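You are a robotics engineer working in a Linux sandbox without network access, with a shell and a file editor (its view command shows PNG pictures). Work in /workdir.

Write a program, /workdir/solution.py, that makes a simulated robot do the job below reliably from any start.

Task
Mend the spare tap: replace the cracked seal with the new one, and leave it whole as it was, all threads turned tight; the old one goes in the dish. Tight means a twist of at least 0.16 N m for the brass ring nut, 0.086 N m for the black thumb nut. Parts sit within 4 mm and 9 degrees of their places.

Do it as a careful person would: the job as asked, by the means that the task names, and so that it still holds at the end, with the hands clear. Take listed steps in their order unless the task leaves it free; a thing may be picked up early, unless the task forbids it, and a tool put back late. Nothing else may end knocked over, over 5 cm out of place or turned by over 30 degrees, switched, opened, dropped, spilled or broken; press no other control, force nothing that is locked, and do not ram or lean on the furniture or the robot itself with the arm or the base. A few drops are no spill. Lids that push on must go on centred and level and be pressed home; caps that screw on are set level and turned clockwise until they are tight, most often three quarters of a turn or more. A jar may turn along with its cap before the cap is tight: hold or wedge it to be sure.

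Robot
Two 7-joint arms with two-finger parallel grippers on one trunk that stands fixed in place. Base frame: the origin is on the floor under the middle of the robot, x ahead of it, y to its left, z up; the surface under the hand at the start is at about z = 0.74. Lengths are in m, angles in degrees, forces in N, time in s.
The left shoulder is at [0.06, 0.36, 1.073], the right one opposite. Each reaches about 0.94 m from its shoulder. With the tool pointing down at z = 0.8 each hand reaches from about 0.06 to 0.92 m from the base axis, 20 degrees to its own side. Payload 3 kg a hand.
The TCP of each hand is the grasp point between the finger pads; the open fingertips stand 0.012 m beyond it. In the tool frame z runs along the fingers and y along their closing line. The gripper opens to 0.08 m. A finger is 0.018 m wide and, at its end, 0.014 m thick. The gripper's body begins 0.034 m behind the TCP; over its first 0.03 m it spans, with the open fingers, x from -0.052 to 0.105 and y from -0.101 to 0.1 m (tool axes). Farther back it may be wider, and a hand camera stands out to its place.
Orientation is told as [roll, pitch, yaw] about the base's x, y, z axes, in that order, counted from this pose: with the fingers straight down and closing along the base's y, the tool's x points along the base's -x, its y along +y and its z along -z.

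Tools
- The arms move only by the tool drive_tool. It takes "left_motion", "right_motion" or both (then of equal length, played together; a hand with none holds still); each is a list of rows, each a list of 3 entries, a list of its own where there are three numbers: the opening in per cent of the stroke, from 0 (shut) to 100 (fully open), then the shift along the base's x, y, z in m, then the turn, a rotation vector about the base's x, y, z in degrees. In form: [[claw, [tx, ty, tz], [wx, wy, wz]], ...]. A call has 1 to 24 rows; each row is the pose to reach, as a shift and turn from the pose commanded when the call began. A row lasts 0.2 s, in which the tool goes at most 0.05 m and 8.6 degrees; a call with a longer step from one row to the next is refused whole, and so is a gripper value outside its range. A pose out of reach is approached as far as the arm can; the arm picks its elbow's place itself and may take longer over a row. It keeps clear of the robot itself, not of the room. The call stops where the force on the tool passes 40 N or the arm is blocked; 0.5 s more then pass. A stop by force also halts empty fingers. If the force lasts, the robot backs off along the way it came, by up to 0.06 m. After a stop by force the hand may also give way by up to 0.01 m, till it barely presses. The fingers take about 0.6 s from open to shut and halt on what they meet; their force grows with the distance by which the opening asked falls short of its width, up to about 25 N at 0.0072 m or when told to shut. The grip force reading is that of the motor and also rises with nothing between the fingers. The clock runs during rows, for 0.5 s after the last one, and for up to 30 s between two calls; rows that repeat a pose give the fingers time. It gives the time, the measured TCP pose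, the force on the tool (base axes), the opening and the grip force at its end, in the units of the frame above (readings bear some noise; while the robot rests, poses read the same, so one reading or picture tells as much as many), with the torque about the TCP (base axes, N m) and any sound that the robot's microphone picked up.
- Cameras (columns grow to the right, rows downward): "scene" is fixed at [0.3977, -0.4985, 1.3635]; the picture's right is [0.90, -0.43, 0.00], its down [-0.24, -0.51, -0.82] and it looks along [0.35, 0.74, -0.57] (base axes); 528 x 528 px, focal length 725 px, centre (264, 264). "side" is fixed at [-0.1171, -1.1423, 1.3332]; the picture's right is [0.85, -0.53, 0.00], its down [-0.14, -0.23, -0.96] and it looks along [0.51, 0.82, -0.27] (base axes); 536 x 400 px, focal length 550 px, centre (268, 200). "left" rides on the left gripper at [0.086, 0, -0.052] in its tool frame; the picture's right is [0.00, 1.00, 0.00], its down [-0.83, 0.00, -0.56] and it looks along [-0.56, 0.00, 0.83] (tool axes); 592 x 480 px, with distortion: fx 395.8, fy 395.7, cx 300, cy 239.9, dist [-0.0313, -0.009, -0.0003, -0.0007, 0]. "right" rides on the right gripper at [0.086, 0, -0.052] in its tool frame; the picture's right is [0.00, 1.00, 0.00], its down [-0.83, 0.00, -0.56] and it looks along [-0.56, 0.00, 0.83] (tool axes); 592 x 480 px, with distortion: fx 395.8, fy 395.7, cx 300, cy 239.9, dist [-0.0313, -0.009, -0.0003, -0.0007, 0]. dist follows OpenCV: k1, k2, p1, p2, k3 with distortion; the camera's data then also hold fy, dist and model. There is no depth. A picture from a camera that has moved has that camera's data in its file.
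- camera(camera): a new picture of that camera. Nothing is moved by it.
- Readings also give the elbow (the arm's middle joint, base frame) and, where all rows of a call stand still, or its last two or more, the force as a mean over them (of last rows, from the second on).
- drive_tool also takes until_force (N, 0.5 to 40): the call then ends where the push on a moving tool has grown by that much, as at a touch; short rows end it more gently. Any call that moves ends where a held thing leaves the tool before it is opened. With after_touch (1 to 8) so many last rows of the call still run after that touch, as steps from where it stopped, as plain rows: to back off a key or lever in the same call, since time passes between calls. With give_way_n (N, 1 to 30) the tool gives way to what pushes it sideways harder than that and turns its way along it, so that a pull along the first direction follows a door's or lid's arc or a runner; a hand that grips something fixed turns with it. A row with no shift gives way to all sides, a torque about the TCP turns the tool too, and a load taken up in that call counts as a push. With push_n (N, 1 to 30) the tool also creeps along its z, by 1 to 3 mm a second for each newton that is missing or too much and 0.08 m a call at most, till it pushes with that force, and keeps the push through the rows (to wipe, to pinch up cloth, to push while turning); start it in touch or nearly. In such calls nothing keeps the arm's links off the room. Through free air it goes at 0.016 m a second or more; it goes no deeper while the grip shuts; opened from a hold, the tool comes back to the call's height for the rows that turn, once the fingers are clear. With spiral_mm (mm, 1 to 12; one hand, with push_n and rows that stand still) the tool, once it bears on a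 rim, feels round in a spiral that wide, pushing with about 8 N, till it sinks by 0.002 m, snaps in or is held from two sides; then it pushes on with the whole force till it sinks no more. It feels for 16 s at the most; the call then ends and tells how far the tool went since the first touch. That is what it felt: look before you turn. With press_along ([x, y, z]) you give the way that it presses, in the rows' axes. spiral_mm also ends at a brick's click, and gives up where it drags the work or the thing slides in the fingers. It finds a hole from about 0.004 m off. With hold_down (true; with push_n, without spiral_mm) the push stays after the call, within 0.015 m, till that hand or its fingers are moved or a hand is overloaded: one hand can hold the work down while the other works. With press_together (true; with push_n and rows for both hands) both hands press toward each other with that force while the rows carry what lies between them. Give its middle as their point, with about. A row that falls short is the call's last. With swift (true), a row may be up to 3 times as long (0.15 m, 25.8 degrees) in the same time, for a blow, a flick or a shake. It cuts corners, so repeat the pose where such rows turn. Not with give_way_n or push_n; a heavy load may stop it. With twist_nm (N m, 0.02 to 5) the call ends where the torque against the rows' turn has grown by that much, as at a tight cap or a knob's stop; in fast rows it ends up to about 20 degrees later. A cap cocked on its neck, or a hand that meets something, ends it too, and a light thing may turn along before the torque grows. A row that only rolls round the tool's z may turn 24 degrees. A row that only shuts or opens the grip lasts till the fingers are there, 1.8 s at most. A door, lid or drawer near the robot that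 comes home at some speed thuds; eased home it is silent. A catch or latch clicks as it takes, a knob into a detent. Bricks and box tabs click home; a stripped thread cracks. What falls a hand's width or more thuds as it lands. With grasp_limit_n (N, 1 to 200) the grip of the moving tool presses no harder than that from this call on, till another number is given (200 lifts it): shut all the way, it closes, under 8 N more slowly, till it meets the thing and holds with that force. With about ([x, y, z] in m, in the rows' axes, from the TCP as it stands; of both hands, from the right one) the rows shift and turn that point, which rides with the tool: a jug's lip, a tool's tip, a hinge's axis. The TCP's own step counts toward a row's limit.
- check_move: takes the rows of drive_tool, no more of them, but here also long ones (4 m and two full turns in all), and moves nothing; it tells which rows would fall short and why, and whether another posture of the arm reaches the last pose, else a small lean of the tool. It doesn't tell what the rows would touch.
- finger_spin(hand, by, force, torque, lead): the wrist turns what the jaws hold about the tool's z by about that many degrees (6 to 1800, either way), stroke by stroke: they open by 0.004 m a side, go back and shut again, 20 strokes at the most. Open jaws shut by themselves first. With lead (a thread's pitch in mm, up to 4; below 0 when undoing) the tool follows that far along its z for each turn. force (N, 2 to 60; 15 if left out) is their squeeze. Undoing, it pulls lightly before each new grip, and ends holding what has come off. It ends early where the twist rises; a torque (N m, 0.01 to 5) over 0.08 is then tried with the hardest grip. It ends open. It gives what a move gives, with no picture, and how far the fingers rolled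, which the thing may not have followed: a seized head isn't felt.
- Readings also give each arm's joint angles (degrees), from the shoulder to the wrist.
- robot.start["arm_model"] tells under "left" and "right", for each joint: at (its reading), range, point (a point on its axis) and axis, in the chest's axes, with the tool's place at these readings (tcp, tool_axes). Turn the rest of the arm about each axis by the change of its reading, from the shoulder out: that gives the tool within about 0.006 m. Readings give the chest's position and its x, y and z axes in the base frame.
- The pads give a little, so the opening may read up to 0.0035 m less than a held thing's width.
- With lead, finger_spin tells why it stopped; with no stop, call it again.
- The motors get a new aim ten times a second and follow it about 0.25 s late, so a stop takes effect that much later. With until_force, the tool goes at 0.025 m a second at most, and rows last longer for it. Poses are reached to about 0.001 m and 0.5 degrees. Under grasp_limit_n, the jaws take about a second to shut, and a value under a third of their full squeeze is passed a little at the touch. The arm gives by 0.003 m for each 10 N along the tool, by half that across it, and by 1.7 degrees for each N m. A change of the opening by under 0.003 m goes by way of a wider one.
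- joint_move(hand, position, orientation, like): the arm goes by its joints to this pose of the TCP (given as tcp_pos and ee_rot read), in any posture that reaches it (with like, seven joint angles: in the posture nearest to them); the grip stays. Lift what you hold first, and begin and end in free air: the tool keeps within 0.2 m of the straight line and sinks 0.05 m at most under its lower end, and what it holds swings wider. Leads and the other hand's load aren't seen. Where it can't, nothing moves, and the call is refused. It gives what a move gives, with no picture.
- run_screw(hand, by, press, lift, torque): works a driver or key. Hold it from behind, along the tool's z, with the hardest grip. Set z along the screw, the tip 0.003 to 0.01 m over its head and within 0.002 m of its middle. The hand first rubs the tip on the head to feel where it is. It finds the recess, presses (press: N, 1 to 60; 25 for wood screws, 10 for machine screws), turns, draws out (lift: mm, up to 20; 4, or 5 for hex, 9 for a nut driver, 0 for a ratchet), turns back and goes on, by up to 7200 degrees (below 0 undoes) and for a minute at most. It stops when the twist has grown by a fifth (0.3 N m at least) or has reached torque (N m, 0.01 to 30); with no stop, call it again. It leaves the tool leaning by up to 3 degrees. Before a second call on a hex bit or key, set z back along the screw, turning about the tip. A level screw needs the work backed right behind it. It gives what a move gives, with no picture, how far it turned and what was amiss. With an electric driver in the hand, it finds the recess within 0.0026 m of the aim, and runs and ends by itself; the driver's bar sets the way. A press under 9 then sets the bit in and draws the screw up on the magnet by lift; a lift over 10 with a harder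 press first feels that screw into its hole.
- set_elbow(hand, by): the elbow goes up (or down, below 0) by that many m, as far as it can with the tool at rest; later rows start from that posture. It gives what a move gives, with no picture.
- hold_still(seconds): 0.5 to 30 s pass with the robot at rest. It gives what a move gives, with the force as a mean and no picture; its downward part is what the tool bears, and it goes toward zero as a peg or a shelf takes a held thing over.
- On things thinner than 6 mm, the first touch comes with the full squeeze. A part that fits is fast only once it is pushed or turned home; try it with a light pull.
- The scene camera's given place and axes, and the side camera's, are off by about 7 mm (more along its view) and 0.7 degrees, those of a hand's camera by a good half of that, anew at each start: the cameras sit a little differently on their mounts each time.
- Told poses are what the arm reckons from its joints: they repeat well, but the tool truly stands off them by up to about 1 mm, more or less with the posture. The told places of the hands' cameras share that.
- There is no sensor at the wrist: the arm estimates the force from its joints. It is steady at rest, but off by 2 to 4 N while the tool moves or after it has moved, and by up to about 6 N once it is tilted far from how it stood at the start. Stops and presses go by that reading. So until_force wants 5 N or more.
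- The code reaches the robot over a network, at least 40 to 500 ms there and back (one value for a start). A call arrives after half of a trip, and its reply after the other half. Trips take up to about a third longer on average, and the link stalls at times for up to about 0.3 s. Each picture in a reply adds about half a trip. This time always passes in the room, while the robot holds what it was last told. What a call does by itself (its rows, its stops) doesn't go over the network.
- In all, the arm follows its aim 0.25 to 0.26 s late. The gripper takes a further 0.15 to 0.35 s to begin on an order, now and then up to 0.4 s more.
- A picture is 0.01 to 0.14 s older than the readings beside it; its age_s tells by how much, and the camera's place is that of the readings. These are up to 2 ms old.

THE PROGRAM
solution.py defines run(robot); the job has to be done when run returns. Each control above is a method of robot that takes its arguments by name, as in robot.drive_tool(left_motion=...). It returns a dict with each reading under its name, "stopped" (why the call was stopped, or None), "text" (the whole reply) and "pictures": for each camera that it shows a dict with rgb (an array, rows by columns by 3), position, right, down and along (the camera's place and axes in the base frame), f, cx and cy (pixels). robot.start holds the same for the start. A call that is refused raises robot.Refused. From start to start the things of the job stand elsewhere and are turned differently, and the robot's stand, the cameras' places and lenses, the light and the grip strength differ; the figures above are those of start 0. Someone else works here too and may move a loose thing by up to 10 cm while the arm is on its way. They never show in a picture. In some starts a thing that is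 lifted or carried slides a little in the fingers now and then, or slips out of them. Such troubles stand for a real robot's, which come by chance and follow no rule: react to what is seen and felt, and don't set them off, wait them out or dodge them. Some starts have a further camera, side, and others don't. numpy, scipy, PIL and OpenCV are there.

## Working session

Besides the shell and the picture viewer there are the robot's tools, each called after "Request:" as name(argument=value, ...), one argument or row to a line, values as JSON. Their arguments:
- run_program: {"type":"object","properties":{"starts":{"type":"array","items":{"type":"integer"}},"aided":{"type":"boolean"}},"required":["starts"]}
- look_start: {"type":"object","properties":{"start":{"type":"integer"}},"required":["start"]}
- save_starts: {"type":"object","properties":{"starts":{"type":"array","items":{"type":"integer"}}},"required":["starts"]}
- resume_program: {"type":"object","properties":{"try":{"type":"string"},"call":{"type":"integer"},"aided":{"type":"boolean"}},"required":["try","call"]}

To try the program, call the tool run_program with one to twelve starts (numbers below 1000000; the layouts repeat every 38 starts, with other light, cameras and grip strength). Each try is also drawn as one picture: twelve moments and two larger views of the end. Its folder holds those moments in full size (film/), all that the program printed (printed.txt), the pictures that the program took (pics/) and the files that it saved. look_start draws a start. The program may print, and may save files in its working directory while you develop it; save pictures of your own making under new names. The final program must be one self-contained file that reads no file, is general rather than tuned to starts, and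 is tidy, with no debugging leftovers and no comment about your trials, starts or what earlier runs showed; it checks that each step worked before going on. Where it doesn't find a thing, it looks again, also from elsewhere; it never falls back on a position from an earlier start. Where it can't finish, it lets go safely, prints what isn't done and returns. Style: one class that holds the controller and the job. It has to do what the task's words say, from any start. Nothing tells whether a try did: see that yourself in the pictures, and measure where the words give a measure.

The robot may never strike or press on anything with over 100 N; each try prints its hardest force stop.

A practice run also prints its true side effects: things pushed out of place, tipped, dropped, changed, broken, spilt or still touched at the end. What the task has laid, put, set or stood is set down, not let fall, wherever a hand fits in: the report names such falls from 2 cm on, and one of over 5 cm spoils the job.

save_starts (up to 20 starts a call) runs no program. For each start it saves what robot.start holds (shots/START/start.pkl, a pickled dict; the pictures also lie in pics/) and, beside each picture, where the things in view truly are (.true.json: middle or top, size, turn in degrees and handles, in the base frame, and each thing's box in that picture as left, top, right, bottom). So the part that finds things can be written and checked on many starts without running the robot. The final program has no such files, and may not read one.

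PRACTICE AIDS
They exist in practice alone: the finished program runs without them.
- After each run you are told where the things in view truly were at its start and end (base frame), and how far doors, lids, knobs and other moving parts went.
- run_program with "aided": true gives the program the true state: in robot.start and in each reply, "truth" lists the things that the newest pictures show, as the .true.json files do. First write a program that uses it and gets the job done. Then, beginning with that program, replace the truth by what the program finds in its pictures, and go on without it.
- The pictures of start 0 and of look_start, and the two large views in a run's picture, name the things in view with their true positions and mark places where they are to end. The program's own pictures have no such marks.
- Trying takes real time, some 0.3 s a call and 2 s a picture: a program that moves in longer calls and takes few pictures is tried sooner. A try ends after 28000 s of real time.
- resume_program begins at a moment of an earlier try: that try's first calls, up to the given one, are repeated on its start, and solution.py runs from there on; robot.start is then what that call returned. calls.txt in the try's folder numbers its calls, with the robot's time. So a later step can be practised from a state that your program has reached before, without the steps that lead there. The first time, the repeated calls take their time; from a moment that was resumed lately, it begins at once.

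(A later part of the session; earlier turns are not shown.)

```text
[30.7] drive_tool: p=[0.7947, 0.1154, 0.9003] r=[0.1, 0.0, -89.8] F=[0.1, -2.5, 0.1] T=[0.06, 0.12, 0.02] w=0.0359 gf=0.2 q=[6.5, 55.4, 20.3, 61.0, -18.2, 66.4, -64.0] stop=None
[31.7] move: p=[0.7947, 0.1153, 0.8795] r=[0.1, 0.0, -89.8] F=[0.0, -1.9, -0.7] T=[0.05, 0.18, 0.05] w=0.0359 gf=0.0 q=[6.6, 56.9, 19.9, 61.4, -18.4, 64.5, -63.9] stop=None
[32.9] drive_tool: p=[0.795, 0.1156, 0.8785] r=[0.1, -0.1, -89.8] F=[2.9, -3.0, -0.4] T=[0.25, 0.47, 0.05] w=0.0198 gf=30.9 q=[6.6, 57.0, 19.9, 61.3, -18.5, 64.4, -63.9] stop=None
[34.1] drive_tool: p=[0.7951, 0.1155, 0.8789] r=[0.1, -0.1, -89.8] F=[1.9, -2.9, 1.2] T=[0.16, 0.36, 0.0] w=0.0356 gf=0.1 q=[6.6, 57.0, 19.9, 61.2, -18.4, 64.5, -63.9] stop=None
[35.6] move: p=[0.7949, 0.116, 0.8789] r=[-0.2, 0.3, 179.7] F=[0.4, -2.7, -0.1] T=[0.3, 0.11, 0.1] w=0.0356 gf=0.0 q=[-0.2, 59.8, 32.4, 61.0, -30.6, 66.6, -149.7] stop=None
[36.8] drive_tool: p=[0.7947, 0.1146, 0.8788] r=[-0.1, 0.3, 180.0] F=[0.5, -6.4, 0.1] T=[0.51, 0.05, 0.01] w=0.0203 gf=31.0 q=[-0.1, 59.9, 32.4, 60.9, -30.5, 66.6, -149.5] stop=None
[38.2] drive_tool: p=[0.7951, 0.1156, 0.8787] r=[-0.1, 0.3, 180.0] F=[1.3, -3.4, -0.1] T=[0.35, 0.23, 0.08] w=0.0361 gf=0.1 q=[-0.2, 59.9, 32.4, 60.9, -30.5, 66.6, -149.5] stop=None
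[39.2] move: p=[0.7952, 0.1154, 0.9197] r=[0.0, 0.3, -180.0] F=[2.8, -2.6, 0.3] T=[0.09, 0.41, -0.01] w=0.0361 gf=0.1 q=[-0.3, 57.0, 33.2, 60.0, -29.3, 70.2, -150.1] stop=None

start 31: the program ran to its end; ended at 38 s after 35 calls; force stops 0; side effects: none; picture: runs/023_start31/film.png
truly, at the start (base frame, m): new seal middle [0.676, 0.159, 0.744], turned -115.0 degrees; swivel spout middle [0.759, 0.063, 0.814], turned -125.0 degrees; chrome handle middle [0.761, 0.115, 0.858], turned -90.0 degrees; brass ring nut middle [0.795, 0.115, 0.832], turned -90.0 degrees; chrome dome middle [0.795, 0.115, 0.845], turned -90.0 degrees; black thumb nut middle [0.795, 0.115, 0.871], turned -90.0 degrees; cracked seal middle [0.795, 0.115, 0.775], turned -90.0 degrees; dish inside top [0.65, 0.008, 0.744], turned -74.0 degrees; short siphon middle [0.76, -0.17, 0.827], turned -90.0 degrees; air valve middle [0.64, -0.19, 0.756], turned -90.0 degrees; wooden siphon holder middle [0.76, -0.17, 0.77], turned -90.0 degrees; pump chamber middle [0.725, -0.27, 0.764], turned -90.0 degrees; wooden valve holder middle [0.64, -0.19, 0.748], turned -90.0 degrees; neck gasket middle [0.635, -0.285, 0.747], turned -90.0 degrees; flask leaflet middle [0.957, -0.245, 0.883], turned -90.0 degrees; dish middle [0.65, 0.008, 0.751], turned -74.0 degrees
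truly, at the end (base frame, m): new seal middle [0.676, 0.159, 0.744], turned -115.0 degrees; swivel spout middle [0.759, 0.063, 0.814], turned -125.0 degrees; chrome handle middle [0.761, 0.115, 0.858], turned -90.0 degrees; brass ring nut middle [0.795, 0.115, 0.832], turned -90.0 degrees; chrome dome middle [0.795, 0.115, 0.845], turned -90.0 degrees; black thumb nut middle [0.795, 0.115, 0.871], turned -90.0 degrees; cracked seal middle [0.795, 0.115, 0.775], turned -90.0 degrees; tap leaflet middle [0.943, 0.281, 0.883], turned -86.0 degrees; dish middle [0.65, 0.008, 0.751], turned -74.0 degrees; short siphon middle [0.76, -0.17, 0.827], turned -90.0 degrees; wooden siphon holder middle [0.76, -0.17, 0.77], turned -90.0 degrees; air valve middle [0.64, -0.19, 0.756], turned -90.0 degrees; wooden valve holder middle [0.64, -0.19, 0.748], turned -90.0 degrees; flask leaflet middle [0.957, -0.245, 0.883], turned -90.0 degrees; flask spout middle [0.616, -0.405, 0.751], turned -170.0 degrees; pump chamber middle [0.725, -0.27, 0.764], turned -90.0 degrees
truly, parts that move: door lever turns from 0 (shut) to 40 (open) degrees: -0 at the start, -0 to -0 on the way, -0 at the end
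46.3, 34.8, 68.7, -25.7, 72.5, -149.0] stop=None
[21.8] move: p=[0.7652, 0.1152, 0.9904] r=[0.0, -0.1, -89.5] F=[0.6, 1.0, -0.4] T=[-0.14, 0.03, -0.12] w=0.08 gf=0.1 q=[4.5, 43.2, 22.3, 69.2, -15.9, 70.5, -63.0] stop=None
[23.5] drive_tool: p=[0.765, 0.1148, 0.9903] r=[0.0, 0.0, -89.9] F=[1.4, 0.3, 0.2] T=[-0.07, 0.15, -0.04] w=0.0 gf=17.3 q=[4.4, 43.2, 22.4, 69.2, -16.0, 70.5, -63.3] stop=None
[25.4] move: p=[0.7952, 0.1157, 0.9004] r=[0.0, 0.0, -89.9] F=[0.5, -0.2, -1.0] T=[-0.18, -0.09, 0.02] w=0.0 gf=16.9 q=[6.7, 55.5, 20.0, 60.6, -17.8, 66.6, -64.3] stop=None
[27.6] move: p=[0.7946, 0.1155, 0.8905] r=[-0.1, 0.0, -89.9] F=[-0.6, 0.0, 0.5] T=[0.03, -0.17, -0.05] w=0.0 gf=17.3 q=[6.7, 56.1, 19.8, 61.0, -18.0, 65.6, -64.2] stop=stopped in row 8 (left hand): the force on the tool changed by as much as was asked; the commanded pose now lies on the row's line, as far along as the tool got
[28.4] move: p=[0.7949, 0.1157, 0.8992] r=[0.0, 0.0, -89.9] F=[0.5, 1.1, -1.5] T=[-0.23, 0.07, 0.05] w=0.0 gf=17.2 q=[6.7, 55.5, 19.9, 60.8, -17.8, 66.4, -64.3] stop=None
[29.6] drive_tool: p=[0.7949, 0.1157, 0.8996] r=[0.0, 0.0, -89.9] F=[0.6, 0.5, -0.8] T=[-0.19, -0.02, 0.04] w=0.036 gf=0.1 q=[6.7, 55.5, 19.9, 60.7, -17.8, 66.5, -64.3] stop=None
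[30.4] move: p=[0.7953, 0.1156, 0.8795] r=[0.0, 0.0, -89.9] F=[0.6, 0.9, 1.1] T=[-0.06, -0.03, -0.2] w=0.036 gf=0.1 q=[6.8, 57.0, 19.5, 61.0, -18.1, 64.6, -64.2] stop=None
[31.5] drive_tool: p=[0.7949, 0.1157, 0.8779] r=[0.0, 0.0, -89.9] F=[2.1, 0.0, 0.3] T=[-0.21, -0.05, -0.13] w=0.0198 gf=26.3 q=[6.8, 57.1, 19.5, 61.1, -18.1, 64.5, -64.2] stop=None
[32.7] drive_tool: p=[0.7953, 0.1156, 0.8792] r=[0.0, 0.0, -89.9] F=[0.0, 1.0, 0.6] T=[-0.33, 0.01, -0.01] w=0.0357 gf=0.1 q=[6.8, 57.0, 19.5, 61.1, -18.1, 64.6, -64.2] stop=None
[34.1] move: p=[0.7949, 0.1151, 0.879] r=[0.0, 0.0, 179.4] F=[1.6, -0.8, -0.9] T=[-0.09, 0.27, -0.17] w=0.0357 gf=0.1 q=[0.0, 60.0, 32.2, 60.4, -30.1, 67.0, -150.4] stop=None
[35.3] drive_tool: p=[0.795, 0.1151, 0.8788] r=[0.0, -0.1, -179.9] F=[1.8, -1.8, -0.5] T=[-0.19, 0.11, -0.03] w=0.0201 gf=26.7 q=[0.1, 60.1, 32.0, 60.3, -29.9, 67.1, -149.7] stop=None
[36.5] drive_tool: p=[0.7951, 0.1156, 0.8787] r=[0.0, -0.1, -179.9] F=[0.8, 0.9, 0.4] T=[-0.2, -0.01, -0.11] w=0.0363 gf=0.0 q=[0.1, 60.1, 32.1, 60.3, -29.9, 67.0, -149.7] stop=None
[37.5] move: p=[0.7947, 0.1158, 0.9196] r=[0.0, 0.0, -179.9] F=[0.9, 0.2, -0.7] T=[-0.09, 0.05, -0.14] w=0.0363 gf=0.0 q=[-0.1, 57.1, 32.8, 59.5, -28.8, 70.6, -150.3] stop=None

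start 36: the program ran to its end; ended at 42 s after 35 calls; force stops 0; side effects: none; picture: runs/023_start36/film.png
truly, at the start (base frame, m): new seal middle [0.676, 0.146, 0.744], turned 136.0 degrees; swivel spout middle [0.809, 0.163, 0.814], turned -125.0 degrees; chrome handle middle [0.811, 0.215, 0.858], turned -90.0 degrees; brass ring nut middle [0.845, 0.215, 0.832], turned -90.0 degrees; chrome dome middle [0.845, 0.215, 0.845], turned -90.0 degrees; black thumb nut middle [0.845, 0.215, 0.871], turned -90.0 degrees; cracked seal middle [0.845, 0.215, 0.775], turned -90.0 degrees; dish inside top [0.714, 0.284, 0.744], turned -83.0 degrees; short siphon middle [0.81, -0.07, 0.827], turned -90.0 degrees; air valve middle [0.69, -0.09, 0.756], turned -90.0 degrees; wooden valve holder middle [0.69, -0.09, 0.748], turned -90.0 degrees; neck gasket middle [0.685, -0.185, 0.747], turned -90.0 degrees; pump chamber middle [0.775, -0.17, 0.764], turned -90.0 degrees; wooden siphon holder middle [0.81, -0.07, 0.77], turned -90.0 degrees; flask spout middle [0.666, -0.305, 0.751], turned -170.0 degrees; small pump flask middle [0.81, -0.324, 0.817], turned -90.0 degrees
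truly, at the end (base frame, m): new seal middle [0.676, 0.146, 0.744], turned 136.0 degrees; swivel spout middle [0.809, 0.163, 0.814], turned -125.0 degrees; chrome handle middle [0.811, 0.215, 0.858], turned -90.0 degrees; brass ring nut middle [0.845, 0.215, 0.832], turned -90.0 degrees; chrome dome middle [0.845, 0.215, 0.845], turned -90.0 degrees; black thumb nut middle [0.845, 0.215, 0.871], turned -90.0 degrees; cracked seal middle [0.845, 0.215, 0.775], turned -90.0 degrees; dish inside top [0.714, 0.284, 0.744], turned -83.0 degrees; dish middle [0.714, 0.284, 0.751], turned -83.0 degrees; tap leaflet middle [1.003, 0.372, 0.883], turned -92.0 degrees; short siphon middle [0.81, -0.07, 0.827], turned -90.0 degrees; wooden siphon holder middle [0.81, -0.07, 0.77], turned -90.0 degrees; air valve middle [0.69, -0.09, 0.756], turned -90.0 degrees; wooden valve holder middle [0.69, -0.09, 0.748], turned -90.0 degrees; flask leaflet middle [1.007, -0.145, 0.883], turned -90.0 degrees; pump chamber middle [0.775, -0.17, 0.764], turned -90.0 degrees
truly, parts that move: door lever turns from 0 (shut) to 40 (open) degrees: -0 at the start, -0 to -0 on the way, -0 at the end
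[-4.8, 50.6, 27.9, 58.3, -22.0, 75.7, -160.5] stop=None
[24.2] move: p=[0.8146, 0.2152, 0.99] r=[-0.3, 0.1, -89.8] F=[-0.1, -0.8, 0.2] T=[-0.05, -0.14, 0.12] w=0.08 gf=0.1 q=[2.7, 48.6, 14.3, 58.0, -11.1, 74.8, -74.5] stop=None
[26.1] drive_tool: p=[0.8146, 0.215, 0.9899] r=[-0.3, 0.1, -90.0] F=[-0.1, 0.0, -0.3] T=[-0.1, -0.09, 0.1] w=0.0 gf=22.1 q=[2.7, 48.7, 14.3, 58.0, -11.1, 74.8, -74.7] stop=None
[27.6] move: p=[0.8447, 0.2151, 0.8999] r=[-0.1, 0.1, -90.0] F=[-1.0, 0.0, 1.1] T=[-0.06, -0.23, 0.17] w=0.0 gf=22.0 q=[4.8, 63.7, 12.9, 44.0, -12.1, 73.3, -75.9] stop=None
[29.9] move: p=[0.8445, 0.2155, 0.8903] r=[-0.1, 0.1, -90.0] F=[-0.6, 0.4, 1.9] T=[-0.1, -0.04, 0.16] w=0.0 gf=22.0 q=[4.7, 64.2, 12.8, 44.6, -12.1, 72.3, -75.8] stop=stopped in row 8 (left hand): the force on the tool changed by as much as was asked; the commanded pose now lies on the row's line, as far along as the tool got
[30.8] move: p=[0.8442, 0.2154, 0.8998] r=[-0.1, 0.1, -90.0] F=[0.0, 0.8, -1.2] T=[-0.11, 0.0, 0.0] w=0.0 gf=22.3 q=[4.7, 63.5, 12.8, 44.5, -12.1, 73.1, -75.8] stop=None
[32.1] drive_tool: p=[0.8442, 0.2154, 0.8999] r=[-0.1, 0.1, -90.0] F=[-0.1, 0.4, -0.9] T=[-0.1, 0.0, 0.02] w=0.036 gf=0.1 q=[4.7, 63.5, 12.8, 44.5, -12.1, 73.1, -75.9] stop=None
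[33.0] move: p=[0.8444, 0.2153, 0.8796] r=[0.0, 0.1, -90.0] F=[-1.5, -1.5, 1.3] T=[0.03, -0.33, 0.07] w=0.036 gf=0.1 q=[4.8, 64.8, 12.7, 45.0, -12.2, 71.2, -75.8] stop=None
[34.3] drive_tool: p=[0.845, 0.2155, 0.879] r=[0.1, 0.1, -90.0] F=[4.0, -2.3, 1.7] T=[0.11, -0.23, 0.17] w=0.0197 gf=29.5 q=[4.8, 64.9, 12.7, 45.0, -12.2, 71.1, -75.8] stop=None
[36.0] drive_tool: p=[0.845, 0.2155, 0.879] r=[0.0, 0.1, -90.0] F=[-1.1, -1.3, 1.5] T=[0.08, -0.29, 0.2] w=0.0357 gf=0.1 q=[4.8, 65.1, 12.6, 44.7, -12.2, 71.2, -75.8] stop=None
[37.5] move: p=[0.8447, 0.2161, 0.8783] r=[-0.3, 0.0, 179.7] F=[-0.4, 0.3, 1.0] T=[-0.08, -0.2, 0.08] w=0.0357 gf=0.1 q=[0.2, 66.5, 23.5, 44.4, -22.9, 72.4, -163.0] stop=None
[39.0] drive_tool: p=[0.8446, 0.2145, 0.8788] r=[0.0, 0.0, -180.0] F=[0.8, -2.3, -0.1] T=[-0.05, -0.04, -0.02] w=0.0203 gf=29.2 q=[0.2, 66.4, 23.6, 44.6, -22.7, 72.2, -162.7] stop=None
[40.7] drive_tool: p=[0.8447, 0.2149, 0.8789] r=[0.0, 0.0, 180.0] F=[-1.1, 0.6, 0.1] T=[-0.05, -0.14, -0.02] w=0.0362 gf=0.1 q=[0.1, 66.4, 23.6, 44.5, -22.7, 72.3, -162.7] stop=None
[41.8] move: p=[0.8447, 0.2155, 0.9197] r=[0.0, 0.0, -180.0] F=[0.3, -0.6, -0.6] T=[0.0, -0.09, -0.09] w=0.0362 gf=0.1 q=[0.4, 64.1, 23.9, 42.6, -22.1, 76.3, -163.2] stop=None

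start 23: the program ran to its end; ended at 46 s after 35 calls; force stops 0; side effects: none; picture: runs/023_start23/film.png
truly, at the start (base frame, m): new seal middle [0.606, -0.002, 0.744], turned -41.0 degrees; swivel spout middle [0.759, 0.063, 0.814], turned -125.0 degrees; chrome handle middle [0.761, 0.115, 0.858], turned -90.0 degrees; brass ring nut middle [0.795, 0.115, 0.832], turned -90.0 degrees; chrome dome middle [0.795, 0.115, 0.845], turned -90.0 degrees; black thumb nut middle [0.795, 0.115, 0.871], turned -90.0 degrees; cracked seal middle [0.795, 0.115, 0.775], turned -90.0 degrees; dish inside top [0.792, 0.273, 0.744], turned -91.0 degrees; short siphon middle [0.76, -0.17, 0.827], turned -90.0 degrees; air valve middle [0.64, -0.19, 0.756], turned -90.0 degrees; wooden valve holder middle [0.64, -0.19, 0.748], turned -90.0 degrees; wooden siphon holder middle [0.76, -0.17, 0.77], turned -90.0 degrees; pump chamber middle [0.725, -0.27, 0.764], turned -90.0 degrees; neck gasket middle [0.635, -0.285, 0.747], turned -90.0 degrees; dish middle [0.792, 0.273, 0.751], turned -91.0 degrees; flask leaflet middle [0.957, -0.245, 0.883], turned -90.0 degrees
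truly, at the end (base frame, m): new seal middle [0.606, -0.002, 0.744], turned -41.0 degrees; swivel spout middle [0.759, 0.063, 0.814], turned -125.0 degrees; chrome handle middle [0.761, 0.115, 0.858], turned -90.0 degrees; brass ring nut middle [0.795, 0.115, 0.832], turned -90.0 degrees; chrome dome middle [0.795, 0.115, 0.845], turned -90.0 degrees; black thumb nut middle [0.795, 0.115, 0.871], turned -90.0 degrees; cracked seal middle [0.795, 0.115, 0.775], turned -90.0 degrees; dish inside top [0.792, 0.273, 0.744], turned -91.0 degrees; tap leaflet middle [0.962, 0.268, 0.883], turned -90.0 degrees; dish middle [0.792, 0.273, 0.751], turned -91.0 degrees; short siphon middle [0.76, -0.17, 0.827], turned -90.0 degrees; wooden siphon holder middle [0.76, -0.17, 0.77], turned -90.0 degrees; air valve middle [0.64, -0.19, 0.756], turned -90.0 degrees; wooden valve holder middle [0.64, -0.19, 0.748], turned -90.0 degrees; flask leaflet middle [0.957, -0.245, 0.883], turned -90.0 degrees; flask spout middle [0.616, -0.405, 0.751], turned -170.0 degrees
truly, parts that move: door lever turns from 0 (shut) to 40 (open) degrees: -0 at the start, -0 to -0 on the way, -0 at the end
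4.8, 69.0, -25.8, 72.2, -149.0] stop=None
[28.0] move: p=[0.7655, 0.1155, 0.9907] r=[-0.1, -0.2, -89.6] F=[-0.5, 1.6, 0.6] T=[-0.2, -0.09, -0.02] w=0.0799 gf=0.0 q=[4.4, 43.3, 22.3, 69.0, -15.8, 70.6, -63.2] stop=None
[29.9] drive_tool: p=[0.7654, 0.1152, 0.9905] r=[-0.1, -0.2, -90.1] F=[-0.8, 1.2, 1.1] T=[-0.12, -0.12, 0.04] w=0.0 gf=22.1 q=[4.4, 43.4, 22.4, 69.0, -15.9, 70.6, -63.7] stop=None
[31.2] move: p=[0.7948, 0.115, 0.9006] r=[-0.1, -0.2, -90.2] F=[-0.2, -0.4, 1.1] T=[0.04, -0.12, 0.07] w=0.0 gf=21.4 q=[6.6, 55.6, 20.1, 60.5, -17.7, 66.7, -64.6] stop=None
[33.7] move: p=[0.7948, 0.1154, 0.8905] r=[-0.2, -0.1, -90.1] F=[1.2, 0.4, -0.9] T=[0.08, -0.03, 0.15] w=0.0 gf=21.8 q=[6.7, 56.2, 19.9, 60.8, -17.8, 65.8, -64.5] stop=stopped in row 8 (left hand): the force on the tool changed by as much as was asked; the commanded pose now lies on the row's line, as far along as the tool got
[34.6] move: p=[0.795, 0.1154, 0.9003] r=[-0.1, -0.2, -90.1] F=[-0.9, -0.7, -1.2] T=[0.09, -0.14, -0.01] w=0.0 gf=21.5 q=[6.6, 55.5, 20.0, 60.6, -17.7, 66.6, -64.6] stop=None
[36.0] drive_tool: p=[0.7949, 0.1152, 0.9002] r=[-0.1, -0.2, -90.1] F=[-0.9, -0.3, -1.0] T=[0.03, -0.12, 0.01] w=0.036 gf=0.0 q=[6.7, 55.6, 20.0, 60.6, -17.7, 66.6, -64.6] stop=None
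[37.1] move: p=[0.7951, 0.1149, 0.8791] r=[-0.1, -0.2, -90.2] F=[0.3, 0.4, -1.6] T=[-0.09, -0.06, 0.16] w=0.036 gf=0.0 q=[6.8, 57.1, 19.6, 61.0, -17.9, 64.7, -64.5] stop=None
[38.4] drive_tool: p=[0.7954, 0.115, 0.879] r=[-0.1, -0.2, -90.1] F=[2.5, -0.7, -0.9] T=[-0.06, -0.21, 0.23] w=0.0196 gf=31.8 q=[6.8, 57.1, 19.6, 61.0, -18.0, 64.6, -64.5] stop=None
[39.8] drive_tool: p=[0.7954, 0.115, 0.879] r=[-0.1, -0.2, -90.1] F=[0.8, -0.9, -0.4] T=[0.05, 0.01, 0.21] w=0.0356 gf=0.1 q=[6.8, 57.1, 19.6, 61.0, -18.0, 64.7, -64.5] stop=None
[41.3] move: p=[0.7949, 0.1147, 0.8795] r=[0.0, 0.1, 179.4] F=[1.5, -0.1, -0.7] T=[0.1, -0.06, 0.02] w=0.0356 gf=0.1 q=[0.1, 59.9, 32.1, 60.5, -30.1, 66.9, -150.3] stop=None
[42.9] drive_tool: p=[0.7949, 0.115, 0.8791] r=[0.0, 0.0, 179.9] F=[1.2, 0.5, -0.5] T=[0.08, -0.05, 0.03] w=0.0202 gf=32.1 q=[0.1, 59.9, 32.1, 60.5, -29.9, 66.9, -149.9] stop=None
[44.5] drive_tool: p=[0.7949, 0.115, 0.8792] r=[0.0, 0.0, 179.9] F=[2.4, -0.4, -0.9] T=[0.08, 0.06, 0.09] w=0.0362 gf=0.0 q=[0.1, 59.9, 32.0, 60.5, -30.0, 66.9, -149.9] stop=None
[45.7] move: p=[0.7955, 0.1157, 0.9192] r=[0.0, 0.0, 179.9] F=[1.2, 0.8, -0.4] T=[0.01, -0.14, 0.05] w=0.0362 gf=0.0 q=[0.0, 57.2, 32.8, 59.4, -28.9, 70.6, -150.5] stop=None

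start 9: the program ran to its end; ended at 45 s after 35 calls; force stops 0; side effects: none; picture: runs/023_start9/film.png
truly, at the start (base frame, m): new seal middle [0.64, -0.044, 0.744], turned 178.0 degrees; swivel spout middle [0.759, 0.063, 0.814], turned -125.0 degrees; chrome handle middle [0.761, 0.115, 0.858], turned -90.0 degrees; brass ring nut middle [0.795, 0.115, 0.832], turned -90.0 degrees; chrome dome middle [0.795, 0.115, 0.845], turned -90.0 degrees; black thumb nut middle [0.795, 0.115, 0.871], turned -90.0 degrees; cracked seal middle [0.795, 0.115, 0.775], turned -90.0 degrees; dish inside top [0.756, 0.262, 0.744], turned -102.0 degrees; short siphon middle [0.76, -0.17, 0.827], turned -90.0 degrees; air valve middle [0.64, -0.19, 0.756], turned -90.0 degrees; pump chamber middle [0.725, -0.27, 0.764], turned -90.0 degrees; neck gasket middle [0.635, -0.285, 0.747], turned -90.0 degrees; small pump flask middle [0.76, -0.423, 0.817], turned -90.0 degrees; wooden valve holder middle [0.64, -0.19, 0.748], turned -90.0 degrees; wooden siphon holder middle [0.76, -0.17, 0.77], turned -90.0 degrees; flask leaflet middle [0.957, -0.245, 0.883], turned -90.0 degrees
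truly, at the end (base frame, m): new seal middle [0.64, -0.044, 0.744], turned 178.0 degrees; swivel spout middle [0.759, 0.063, 0.814], turned -125.0 degrees; chrome handle middle [0.761, 0.115, 0.858], turned -90.0 degrees; brass ring nut middle [0.795, 0.115, 0.832], turned -90.0 degrees; chrome dome middle [0.795, 0.115, 0.845], turned -90.0 degrees; black thumb nut middle [0.795, 0.115, 0.871], turned -90.0 degrees; cracked seal middle [0.795, 0.115, 0.775], turned -90.0 degrees; dish inside top [0.756, 0.262, 0.744], turned -102.0 degrees; tap leaflet middle [0.944, 0.209, 0.883], turned -86.0 degrees; dish middle [0.756, 0.262, 0.751], turned -102.0 degrees; short siphon middle [0.76, -0.17, 0.827], turned -90.0 degrees; wooden siphon holder middle [0.76, -0.17, 0.77], turned -90.0 degrees; air valve middle [0.64, -0.19, 0.756], turned -90.0 degrees; wooden valve holder middle [0.64, -0.19, 0.748], turned -90.0 degrees; flask leaflet middle [0.957, -0.245, 0.883], turned -90.0 degrees; flask spout middle [0.616, -0.405, 0.751], turned -170.0 degrees
08 gf=0.1 q=[-4.8, 47.1, 37.6, 68.8, -27.8, 72.8, -148.2] stop=None
[25.9] move: p=[0.765, 0.1153, 0.9902] r=[-0.1, 0.2, -89.8] F=[0.3, -2.1, 1.3] T=[0.3, 0.03, -0.1] w=0.08 gf=0.1 q=[4.2, 43.4, 22.8, 69.0, -16.5, 70.8, -63.1] stop=None
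[28.2] drive_tool: p=[0.7649, 0.1152, 0.99] r=[-0.1, 0.2, -90.0] F=[0.2, -2.2, 1.2] T=[0.33, 0.03, -0.09] w=0.0 gf=31.5 q=[4.2, 43.5, 22.8, 69.0, -16.5, 70.8, -63.2] stop=None
[29.7] move: p=[0.7949, 0.1153, 0.9] r=[-0.2, 0.2, -90.0] F=[0.5, -0.9, 1.5] T=[0.18, 0.23, -0.05] w=0.0 gf=32.5 q=[6.6, 55.7, 20.4, 60.3, -18.3, 67.0, -64.2] stop=None
[32.1] move: p=[0.795, 0.1151, 0.8904] r=[-0.2, 0.2, -90.0] F=[0.2, -1.7, 1.9] T=[0.24, 0.19, 0.05] w=0.0 gf=32.1 q=[6.7, 56.5, 20.2, 60.4, -18.5, 66.1, -64.1] stop=stopped in row 8 (left hand): the force on the tool changed by as much as was asked; the commanded pose now lies on the row's line, as far along as the tool got
[33.1] move: p=[0.795, 0.1148, 0.9001] r=[-0.1, 0.2, -90.0] F=[-0.4, -1.8, 1.7] T=[0.3, 0.12, -0.13] w=0.0 gf=32.3 q=[6.6, 55.7, 20.3, 60.3, -18.3, 67.0, -64.2] stop=None
[34.8] drive_tool: p=[0.795, 0.1148, 0.9] r=[-0.1, 0.2, -90.0] F=[-0.6, -1.7, 1.6] T=[0.27, 0.1, -0.09] w=0.0358 gf=0.0 q=[6.6, 55.8, 20.3, 60.3, -18.3, 67.0, -64.2] stop=None
[35.8] move: p=[0.7953, 0.1147, 0.8796] r=[-0.1, 0.2, -90.0] F=[-0.7, -1.1, 2.9] T=[0.2, 0.01, -0.1] w=0.0358 gf=0.1 q=[6.8, 57.3, 19.9, 60.5, -18.6, 65.2, -64.1] stop=None
[37.2] drive_tool: p=[0.795, 0.1146, 0.8787] r=[-0.1, 0.2, -90.0] F=[-1.2, -1.1, 2.8] T=[0.2, -0.03, -0.05] w=0.0195 gf=42.1 q=[6.8, 57.3, 19.9, 60.6, -18.6, 65.0, -64.0] stop=None
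[38.6] drive_tool: p=[0.795, 0.1146, 0.8786] r=[-0.1, 0.2, -90.0] F=[-0.9, -1.0, 2.9] T=[0.22, -0.05, -0.09] w=0.0355 gf=0.1 q=[6.8, 57.3, 19.9, 60.6, -18.6, 65.0, -64.0] stop=None
[40.2] move: p=[0.796, 0.1151, 0.8792] r=[-0.2, 0.1, 179.3] F=[0.5, -1.9, 1.6] T=[0.19, 0.1, -0.06] w=0.0355 gf=0.0 q=[0.1, 60.3, 32.4, 60.0, -30.6, 67.2, -150.3] stop=None
[41.4] drive_tool: p=[0.7958, 0.1149, 0.879] r=[-0.2, 0.1, 179.7] F=[0.7, -1.8, 1.6] T=[0.16, 0.09, -0.06] w=0.0202 gf=42.1 q=[0.2, 60.3, 32.3, 59.9, -30.5, 67.2, -149.9] stop=None
[43.2] drive_tool: p=[0.7958, 0.1149, 0.879] r=[-0.2, 0.1, 179.7] F=[-0.2, -1.9, 1.8] T=[0.22, 0.04, -0.1] w=0.0362 gf=0.1 q=[0.1, 60.3, 32.3, 60.0, -30.4, 67.2, -149.9] stop=None
[44.4] move: p=[0.7954, 0.1149, 0.919] r=[-0.2, 0.0, 179.8] F=[-1.1, -2.2, 1.0] T=[0.29, -0.05, -0.03] w=0.0362 gf=0.0 q=[0.0, 57.4, 33.1, 59.2, -29.3, 70.7, -150.4] stop=None

start 20: the program ran to its end; ended at 41 s after 35 calls; force stops 0; side effects: none; picture: runs/023_start20/film.png
truly, at the start (base frame, m): new seal middle [0.661, 0.22, 0.744], turned -159.0 degrees; swivel spout middle [0.759, 0.113, 0.814], turned -125.0 degrees; chrome handle middle [0.761, 0.165, 0.858], turned -90.0 degrees; brass ring nut middle [0.795, 0.165, 0.832], turned -90.0 degrees; chrome dome middle [0.795, 0.165, 0.845], turned -90.0 degrees; black thumb nut middle [0.795, 0.165, 0.871], turned -90.0 degrees; cracked seal middle [0.795, 0.165, 0.775], turned -90.0 degrees; dish inside top [0.797, 0.363, 0.744], turned -106.0 degrees; short siphon middle [0.76, -0.12, 0.827], turned -90.0 degrees; air valve middle [0.64, -0.14, 0.756], turned -90.0 degrees; wooden valve holder middle [0.64, -0.14, 0.748], turned -90.0 degrees; wooden siphon holder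 middle [0.76, -0.12, 0.77], turned -90.0 degrees; pump chamber middle [0.725, -0.22, 0.764], turned -90.0 degrees; neck gasket middle [0.635, -0.235, 0.747], turned -90.0 degrees
truly, at the end (base frame, m): new seal middle [0.661, 0.22, 0.744], turned -159.0 degrees; swivel spout middle [0.759, 0.113, 0.814], turned -125.0 degrees; chrome handle middle [0.761, 0.165, 0.858], turned -90.0 degrees; brass ring nut middle [0.795, 0.165, 0.832], turned -90.0 degrees; chrome dome middle [0.795, 0.165, 0.845], turned -90.0 degrees; black thumb nut middle [0.795, 0.165, 0.871], turned -90.0 degrees; cracked seal middle [0.795, 0.165, 0.775], turned -90.0 degrees; dish inside top [0.797, 0.363, 0.744], turned -106.0 degrees; tap leaflet middle [0.949, 0.308, 0.883], turned -88.0 degrees; dish middle [0.797, 0.363, 0.751], turned -106.0 degrees; short siphon middle [0.76, -0.12, 0.827], turned -90.0 degrees; wooden siphon holder middle [0.76, -0.12, 0.77], turned -90.0 degrees; air valve middle [0.64, -0.14, 0.756], turned -90.0 degrees; wooden valve holder middle [0.64, -0.14, 0.748], turned -90.0 degrees; flask leaflet middle [0.957, -0.195, 0.883], turned -90.0 degrees; flask spout middle [0.616, -0.355, 0.751], turned -170.0 degrees
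truly, parts that move: door lever turns from 0 (shut) to 40 (open) degrees: -0 at the start, -0 to -0 on the way, -0 at the end
gf=0.0 q=[-11.1, 43.9, 38.8, 74.8, -27.6, 70.4, -151.1] stop=None
[25.6] move: p=[0.7651, 0.1647, 0.9894] r=[0.0, 0.1, -89.4] F=[-1.2, -1.0, -1.6] T=[0.11, 0.02, -0.02] w=0.0801 gf=0.1 q=[-1.1, 40.0, 23.5, 75.2, -16.2, 68.0, -65.9] stop=None
[27.4] drive_tool: p=[0.7652, 0.1645, 0.9896] r=[0.1, 0.2, -89.9] F=[-0.8, -1.7, -0.4] T=[0.22, 0.12, 0.02] w=0.0 gf=20.1 q=[-1.2, 40.0, 23.6, 75.2, -16.3, 68.0, -66.3] stop=None
[28.6] move: p=[0.7959, 0.1646, 0.9] r=[0.1, 0.1, -89.9] F=[0.5, -0.7, 0.4] T=[0.15, 0.24, -0.1] w=0.0 gf=20.3 q=[1.4, 52.1, 21.0, 67.3, -18.5, 63.8, -66.8] stop=None
[30.8] move: p=[0.7959, 0.1648, 0.8901] r=[0.1, 0.2, -89.9] F=[0.9, -1.3, 0.3] T=[0.35, 0.28, -0.1] w=0.0 gf=20.2 q=[1.5, 52.7, 20.8, 67.6, -18.7, 62.8, -66.7] stop=stopped in row 8 (left hand): the force on the tool changed by as much as was asked; the commanded pose now lies on the row's line, as far along as the tool got
[31.5] move: p=[0.7956, 0.1652, 0.9] r=[0.1, 0.2, -89.9] F=[1.3, -1.8, -0.7] T=[0.23, 0.26, -0.08] w=0.0 gf=19.9 q=[1.4, 51.9, 20.9, 67.5, -18.5, 63.7, -66.8] stop=None
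[32.7] drive_tool: p=[0.7956, 0.1653, 0.9] r=[0.1, 0.2, -89.9] F=[0.5, -0.9, -0.8] T=[0.14, 0.17, -0.07] w=0.0361 gf=0.0 q=[1.4, 52.0, 20.9, 67.5, -18.5, 63.7, -66.8] stop=None
[33.5] move: p=[0.7953, 0.1642, 0.8793] r=[0.1, 0.2, -89.8] F=[1.6, -0.5, 0.6] T=[0.23, 0.3, -0.19] w=0.0361 gf=0.0 q=[1.7, 53.5, 20.5, 67.8, -18.9, 61.8, -66.5] stop=None
[34.6] drive_tool: p=[0.7945, 0.1642, 0.879] r=[0.0, 0.2, -89.9] F=[-3.2, -0.2, 1.1] T=[0.25, 0.41, -0.18] w=0.0198 gf=26.1 q=[1.6, 53.4, 20.5, 68.0, -18.8, 61.8, -66.5] stop=None
[36.2] drive_tool: p=[0.7945, 0.1643, 0.8791] r=[0.0, 0.2, -89.9] F=[1.7, -1.0, -0.4] T=[0.23, 0.36, -0.18] w=0.0359 gf=0.0 q=[1.6, 53.4, 20.5, 68.1, -18.8, 61.7, -66.5] stop=None
[37.5] move: p=[0.7955, 0.1643, 0.8793] r=[0.0, 0.1, 179.5] F=[0.2, 1.6, -0.4] T=[0.04, 0.23, 0.05] w=0.0359 gf=0.0 q=[-6.3, 57.0, 33.9, 67.1, -31.3, 64.4, -152.1] stop=None
[38.7] drive_tool: p=[0.7954, 0.164, 0.8791] r=[0.0, 0.1, 179.8] F=[0.1, -1.5, 1.5] T=[0.12, 0.29, 0.09] w=0.0202 gf=25.6 q=[-6.2, 57.0, 33.8, 67.1, -31.2, 64.4, -151.9] stop=None
[40.0] drive_tool: p=[0.7956, 0.1645, 0.8791] r=[0.0, 0.1, 179.8] F=[1.5, -1.1, 0.2] T=[0.23, 0.2, -0.05] w=0.0363 gf=0.0 q=[-6.3, 57.0, 33.8, 67.1, -31.2, 64.4, -151.9] stop=None
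[40.9] move: p=[0.7955, 0.1646, 0.9199] r=[0.0, 0.1, 179.8] F=[0.5, -0.3, 0.0] T=[0.1, 0.24, -0.25] w=0.0363 gf=0.1 q=[-6.5, 54.1, 34.8, 66.2, -29.9, 68.0, -152.5] stop=None
```

```bash
cd /workdir; ls -d runs/02[3-9]* runs/03*; for d in runs/02[3-9]* runs/03*; do echo $d; grep -n 'drive_tool\|stopped' $d/printed.txt | sed 's/ T=\[[^]]*\]//' | cut -c1-190 | sed -n '2p;4p;6p'; done
```

```text
runs/023_start0
runs/023_start11
runs/023_start12
runs/023_start20
runs/023_start23
runs/023_start24
runs/023_start31
runs/023_start36
runs/023_start4
runs/023_start9
runs/023_start0
13:[28.4] move: p=[0.7945, 0.1148, 0.8902] r=[0.0, 0.0, -89.9] F=[0.6, 1.1, -0.7] w=0.0 gf=19.7 q=[6.2, 56.4, 20.9, 60.9, -19.0, 65.8, -63.7] stop=stopped in row 8 (left hand): the force on 
17:[33.0] drive_tool: p=[0.7951, 0.1153, 0.8785] r=[0.0, -0.1, -89.9] F=[4.8, -0.8, -1.7] w=0.0198 gf=25.0 q=[6.2, 57.3, 20.6, 61.0, -19.1, 64.8, -63.7] stop=None
20:[37.0] drive_tool: p=[0.795, 0.1154, 0.8788] r=[-0.1, 0.3, -180.0] F=[0.6, -0.5, 1.4] w=0.0204 gf=25.1 q=[-0.4, 60.1, 32.9, 60.8, -31.0, 66.8, -149.3] stop=None
runs/023_start11
13:[33.8] move: p=[0.7948, 0.1151, 0.8912] r=[0.0, 0.1, -90.0] F=[0.0, -2.4, -0.3] w=0.0 gf=18.6 q=[6.5, 56.2, 20.3, 60.9, -18.4, 65.8, -64.1] stop=stopped in row 8 (left hand): the force on
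17:[39.2] drive_tool: p=[0.7953, 0.1152, 0.8791] r=[0.1, 0.0, -90.0] F=[5.3, 0.0, -2.4] w=0.0198 gf=23.5 q=[6.6, 57.1, 20.0, 61.0, -18.6, 64.6, -64.0] stop=None
20:[44.1] drive_tool: p=[0.7951, 0.1153, 0.8796] r=[-0.2, 0.1, 179.9] F=[0.6, 1.9, -2.8] w=0.0202 gf=24.6 q=[0.1, 60.1, 32.3, 60.2, -30.5, 67.3, -149.7] stop=None
runs/023_start12
13:[40.9] move: p=[0.7951, 0.2154, 0.89] r=[0.1, 0.2, -90.0] F=[0.4, 0.3, 0.9] w=0.0 gf=21.6 q=[-4.7, 50.3, 23.1, 72.8, -20.5, 60.8, -69.1] stop=stopped in row 8 (left hand): the force on th
17:[46.5] drive_tool: p=[0.7947, 0.215, 0.8792] r=[0.1, 0.2, -90.0] F=[-0.4, -1.0, 1.3] w=0.0196 gf=27.7 q=[-4.5, 51.1, 22.8, 72.9, -20.7, 59.8, -69.0] stop=None
20:[51.1] drive_tool: p=[0.7953, 0.2146, 0.8786] r=[0.0, 0.0, 180.0] F=[0.7, -2.0, -0.2] w=0.0204 gf=28.1 q=[-12.8, 55.4, 36.2, 71.8, -33.0, 63.1, -153.8] stop=None
runs/023_start20
13:[30.8] move: p=[0.7959, 0.1648, 0.8901] r=[0.1, 0.2, -89.9] F=[0.9, -1.3, 0.3] w=0.0 gf=20.2 q=[1.5, 52.7, 20.8, 67.6, -18.7, 62.8, -66.7] stop=stopped in row 8 (left hand): the force on 
17:[34.6] drive_tool: p=[0.7945, 0.1642, 0.879] r=[0.0, 0.2, -89.9] F=[-3.2, -0.2, 1.1] w=0.0198 gf=26.1 q=[1.6, 53.4, 20.5, 68.0, -18.8, 61.8, -66.5] stop=None
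20:[38.7] drive_tool: p=[0.7954, 0.164, 0.8791] r=[0.0, 0.1, 179.8] F=[0.1, -1.5, 1.5] w=0.0202 gf=25.6 q=[-6.2, 57.0, 33.8, 67.1, -31.2, 64.4, -151.9] stop=None
runs/023_start23
13:[33.7] move: p=[0.7948, 0.1154, 0.8905] r=[-0.2, -0.1, -90.1] F=[1.2, 0.4, -0.9] w=0.0 gf=21.8 q=[6.7, 56.2, 19.9, 60.8, -17.8, 65.8, -64.5] stop=stopped in row 8 (left hand): the force o
17:[38.4] drive_tool: p=[0.7954, 0.115, 0.879] r=[-0.1, -0.2, -90.1] F=[2.5, -0.7, -0.9] w=0.0196 gf=31.8 q=[6.8, 57.1, 19.6, 61.0, -18.0, 64.6, -64.5] stop=None
20:[42.9] drive_tool: p=[0.7949, 0.115, 0.8791] r=[0.0, 0.0, 179.9] F=[1.2, 0.5, -0.5] w=0.0202 gf=32.1 q=[0.1, 59.9, 32.1, 60.5, -29.9, 66.9, -149.9] stop=None
runs/023_start24
13:[28.7] move: p=[0.7944, 0.1156, 0.8903] r=[0.0, 0.0, -89.8] F=[1.0, -3.7, 1.3] w=0.0 gf=21.9 q=[6.5, 56.1, 20.2, 61.2, -18.3, 65.5, -64.0] stop=stopped in row 8 (left hand): the force on 
17:[32.9] drive_tool: p=[0.795, 0.1156, 0.8785] r=[0.1, -0.1, -89.8] F=[2.9, -3.0, -0.4] w=0.0198 gf=30.9 q=[6.6, 57.0, 19.9, 61.3, -18.5, 64.4, -63.9] stop=None
20:[36.8] drive_tool: p=[0.7947, 0.1146, 0.8788] r=[-0.1, 0.3, 180.0] F=[0.5, -6.4, 0.1] w=0.0203 gf=31.0 q=[-0.1, 59.9, 32.4, 60.9, -30.5, 66.6, -149.5] stop=None
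runs/023_start31
13:[27.6] move: p=[0.7946, 0.1155, 0.8905] r=[-0.1, 0.0, -89.9] F=[-0.6, 0.0, 0.5] w=0.0 gf=17.3 q=[6.7, 56.1, 19.8, 61.0, -18.0, 65.6, -64.2] stop=stopped in row 8 (left hand): the force on
17:[31.5] drive_tool: p=[0.7949, 0.1157, 0.8779] r=[0.0, 0.0, -89.9] F=[2.1, 0.0, 0.3] w=0.0198 gf=26.3 q=[6.8, 57.1, 19.5, 61.1, -18.1, 64.5, -64.2] stop=None
20:[35.3] drive_tool: p=[0.795, 0.1151, 0.8788] r=[0.0, -0.1, -179.9] F=[1.8, -1.8, -0.5] w=0.0201 gf=26.7 q=[0.1, 60.1, 32.0, 60.3, -29.9, 67.1, -149.7] stop=None
runs/023_start36
13:[29.9] move: p=[0.8445, 0.2155, 0.8903] r=[-0.1, 0.1, -90.0] F=[-0.6, 0.4, 1.9] w=0.0 gf=22.0 q=[4.7, 64.2, 12.8, 44.6, -12.1, 72.3, -75.8] stop=stopped in row 8 (left hand): the force on
17:[34.3] drive_tool: p=[0.845, 0.2155, 0.879] r=[0.1, 0.1, -90.0] F=[4.0, -2.3, 1.7] w=0.0197 gf=29.5 q=[4.8, 64.9, 12.7, 45.0, -12.2, 71.1, -75.8] stop=None
20:[39.0] drive_tool: p=[0.8446, 0.2145, 0.8788] r=[0.0, 0.0, -180.0] F=[0.8, -2.3, -0.1] w=0.0203 gf=29.2 q=[0.2, 66.4, 23.6, 44.6, -22.7, 72.2, -162.7] stop=None
runs/023_start4
13:[30.5] move: p=[0.7946, 0.1658, 0.8899] r=[0.0, 0.0, -89.9] F=[0.1, -0.4, 0.9] w=0.0 gf=33.1 q=[-1.9, 53.7, 26.1, 67.8, -23.3, 63.5, -64.8] stop=stopped in row 8 (left hand): the force on
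17:[34.7] drive_tool: p=[0.7949, 0.1654, 0.8788] r=[0.0, -0.1, -89.9] F=[1.4, 0.3, -1.1] w=0.0196 gf=42.0 q=[-1.7, 54.6, 25.7, 67.9, -23.4, 62.5, -64.7] stop=None
20:[38.6] drive_tool: p=[0.7953, 0.1653, 0.8788] r=[0.0, 0.3, -179.7] F=[-0.3, 0.8, -1.1] w=0.0201 gf=42.0 q=[-8.7, 58.3, 37.8, 67.3, -35.1, 65.2, -149.9] stop=None
runs/023_start9
13:[32.1] move: p=[0.795, 0.1151, 0.8904] r=[-0.2, 0.2, -90.0] F=[0.2, -1.7, 1.9] w=0.0 gf=32.1 q=[6.7, 56.5, 20.2, 60.4, -18.5, 66.1, -64.1] stop=stopped in row 8 (left hand): the force on 
17:[37.2] drive_tool: p=[0.795, 0.1146, 0.8787] r=[-0.1, 0.2, -90.0] F=[-1.2, -1.1, 2.8] w=0.0195 gf=42.1 q=[6.8, 57.3, 19.9, 60.6, -18.6, 65.0, -64.0] stop=None
20:[41.4] drive_tool: p=[0.7958, 0.1149, 0.879] r=[-0.2, 0.1, 179.7] F=[0.7, -1.8, 1.6] w=0.0202 gf=42.1 q=[0.2, 60.3, 32.3, 59.9, -30.5, 67.2, -149.9] stop=None
runs/03*ls: cannot access 'runs/03*': No such file or directory
grep: runs/03*/printed.txt: No such file or directory
```

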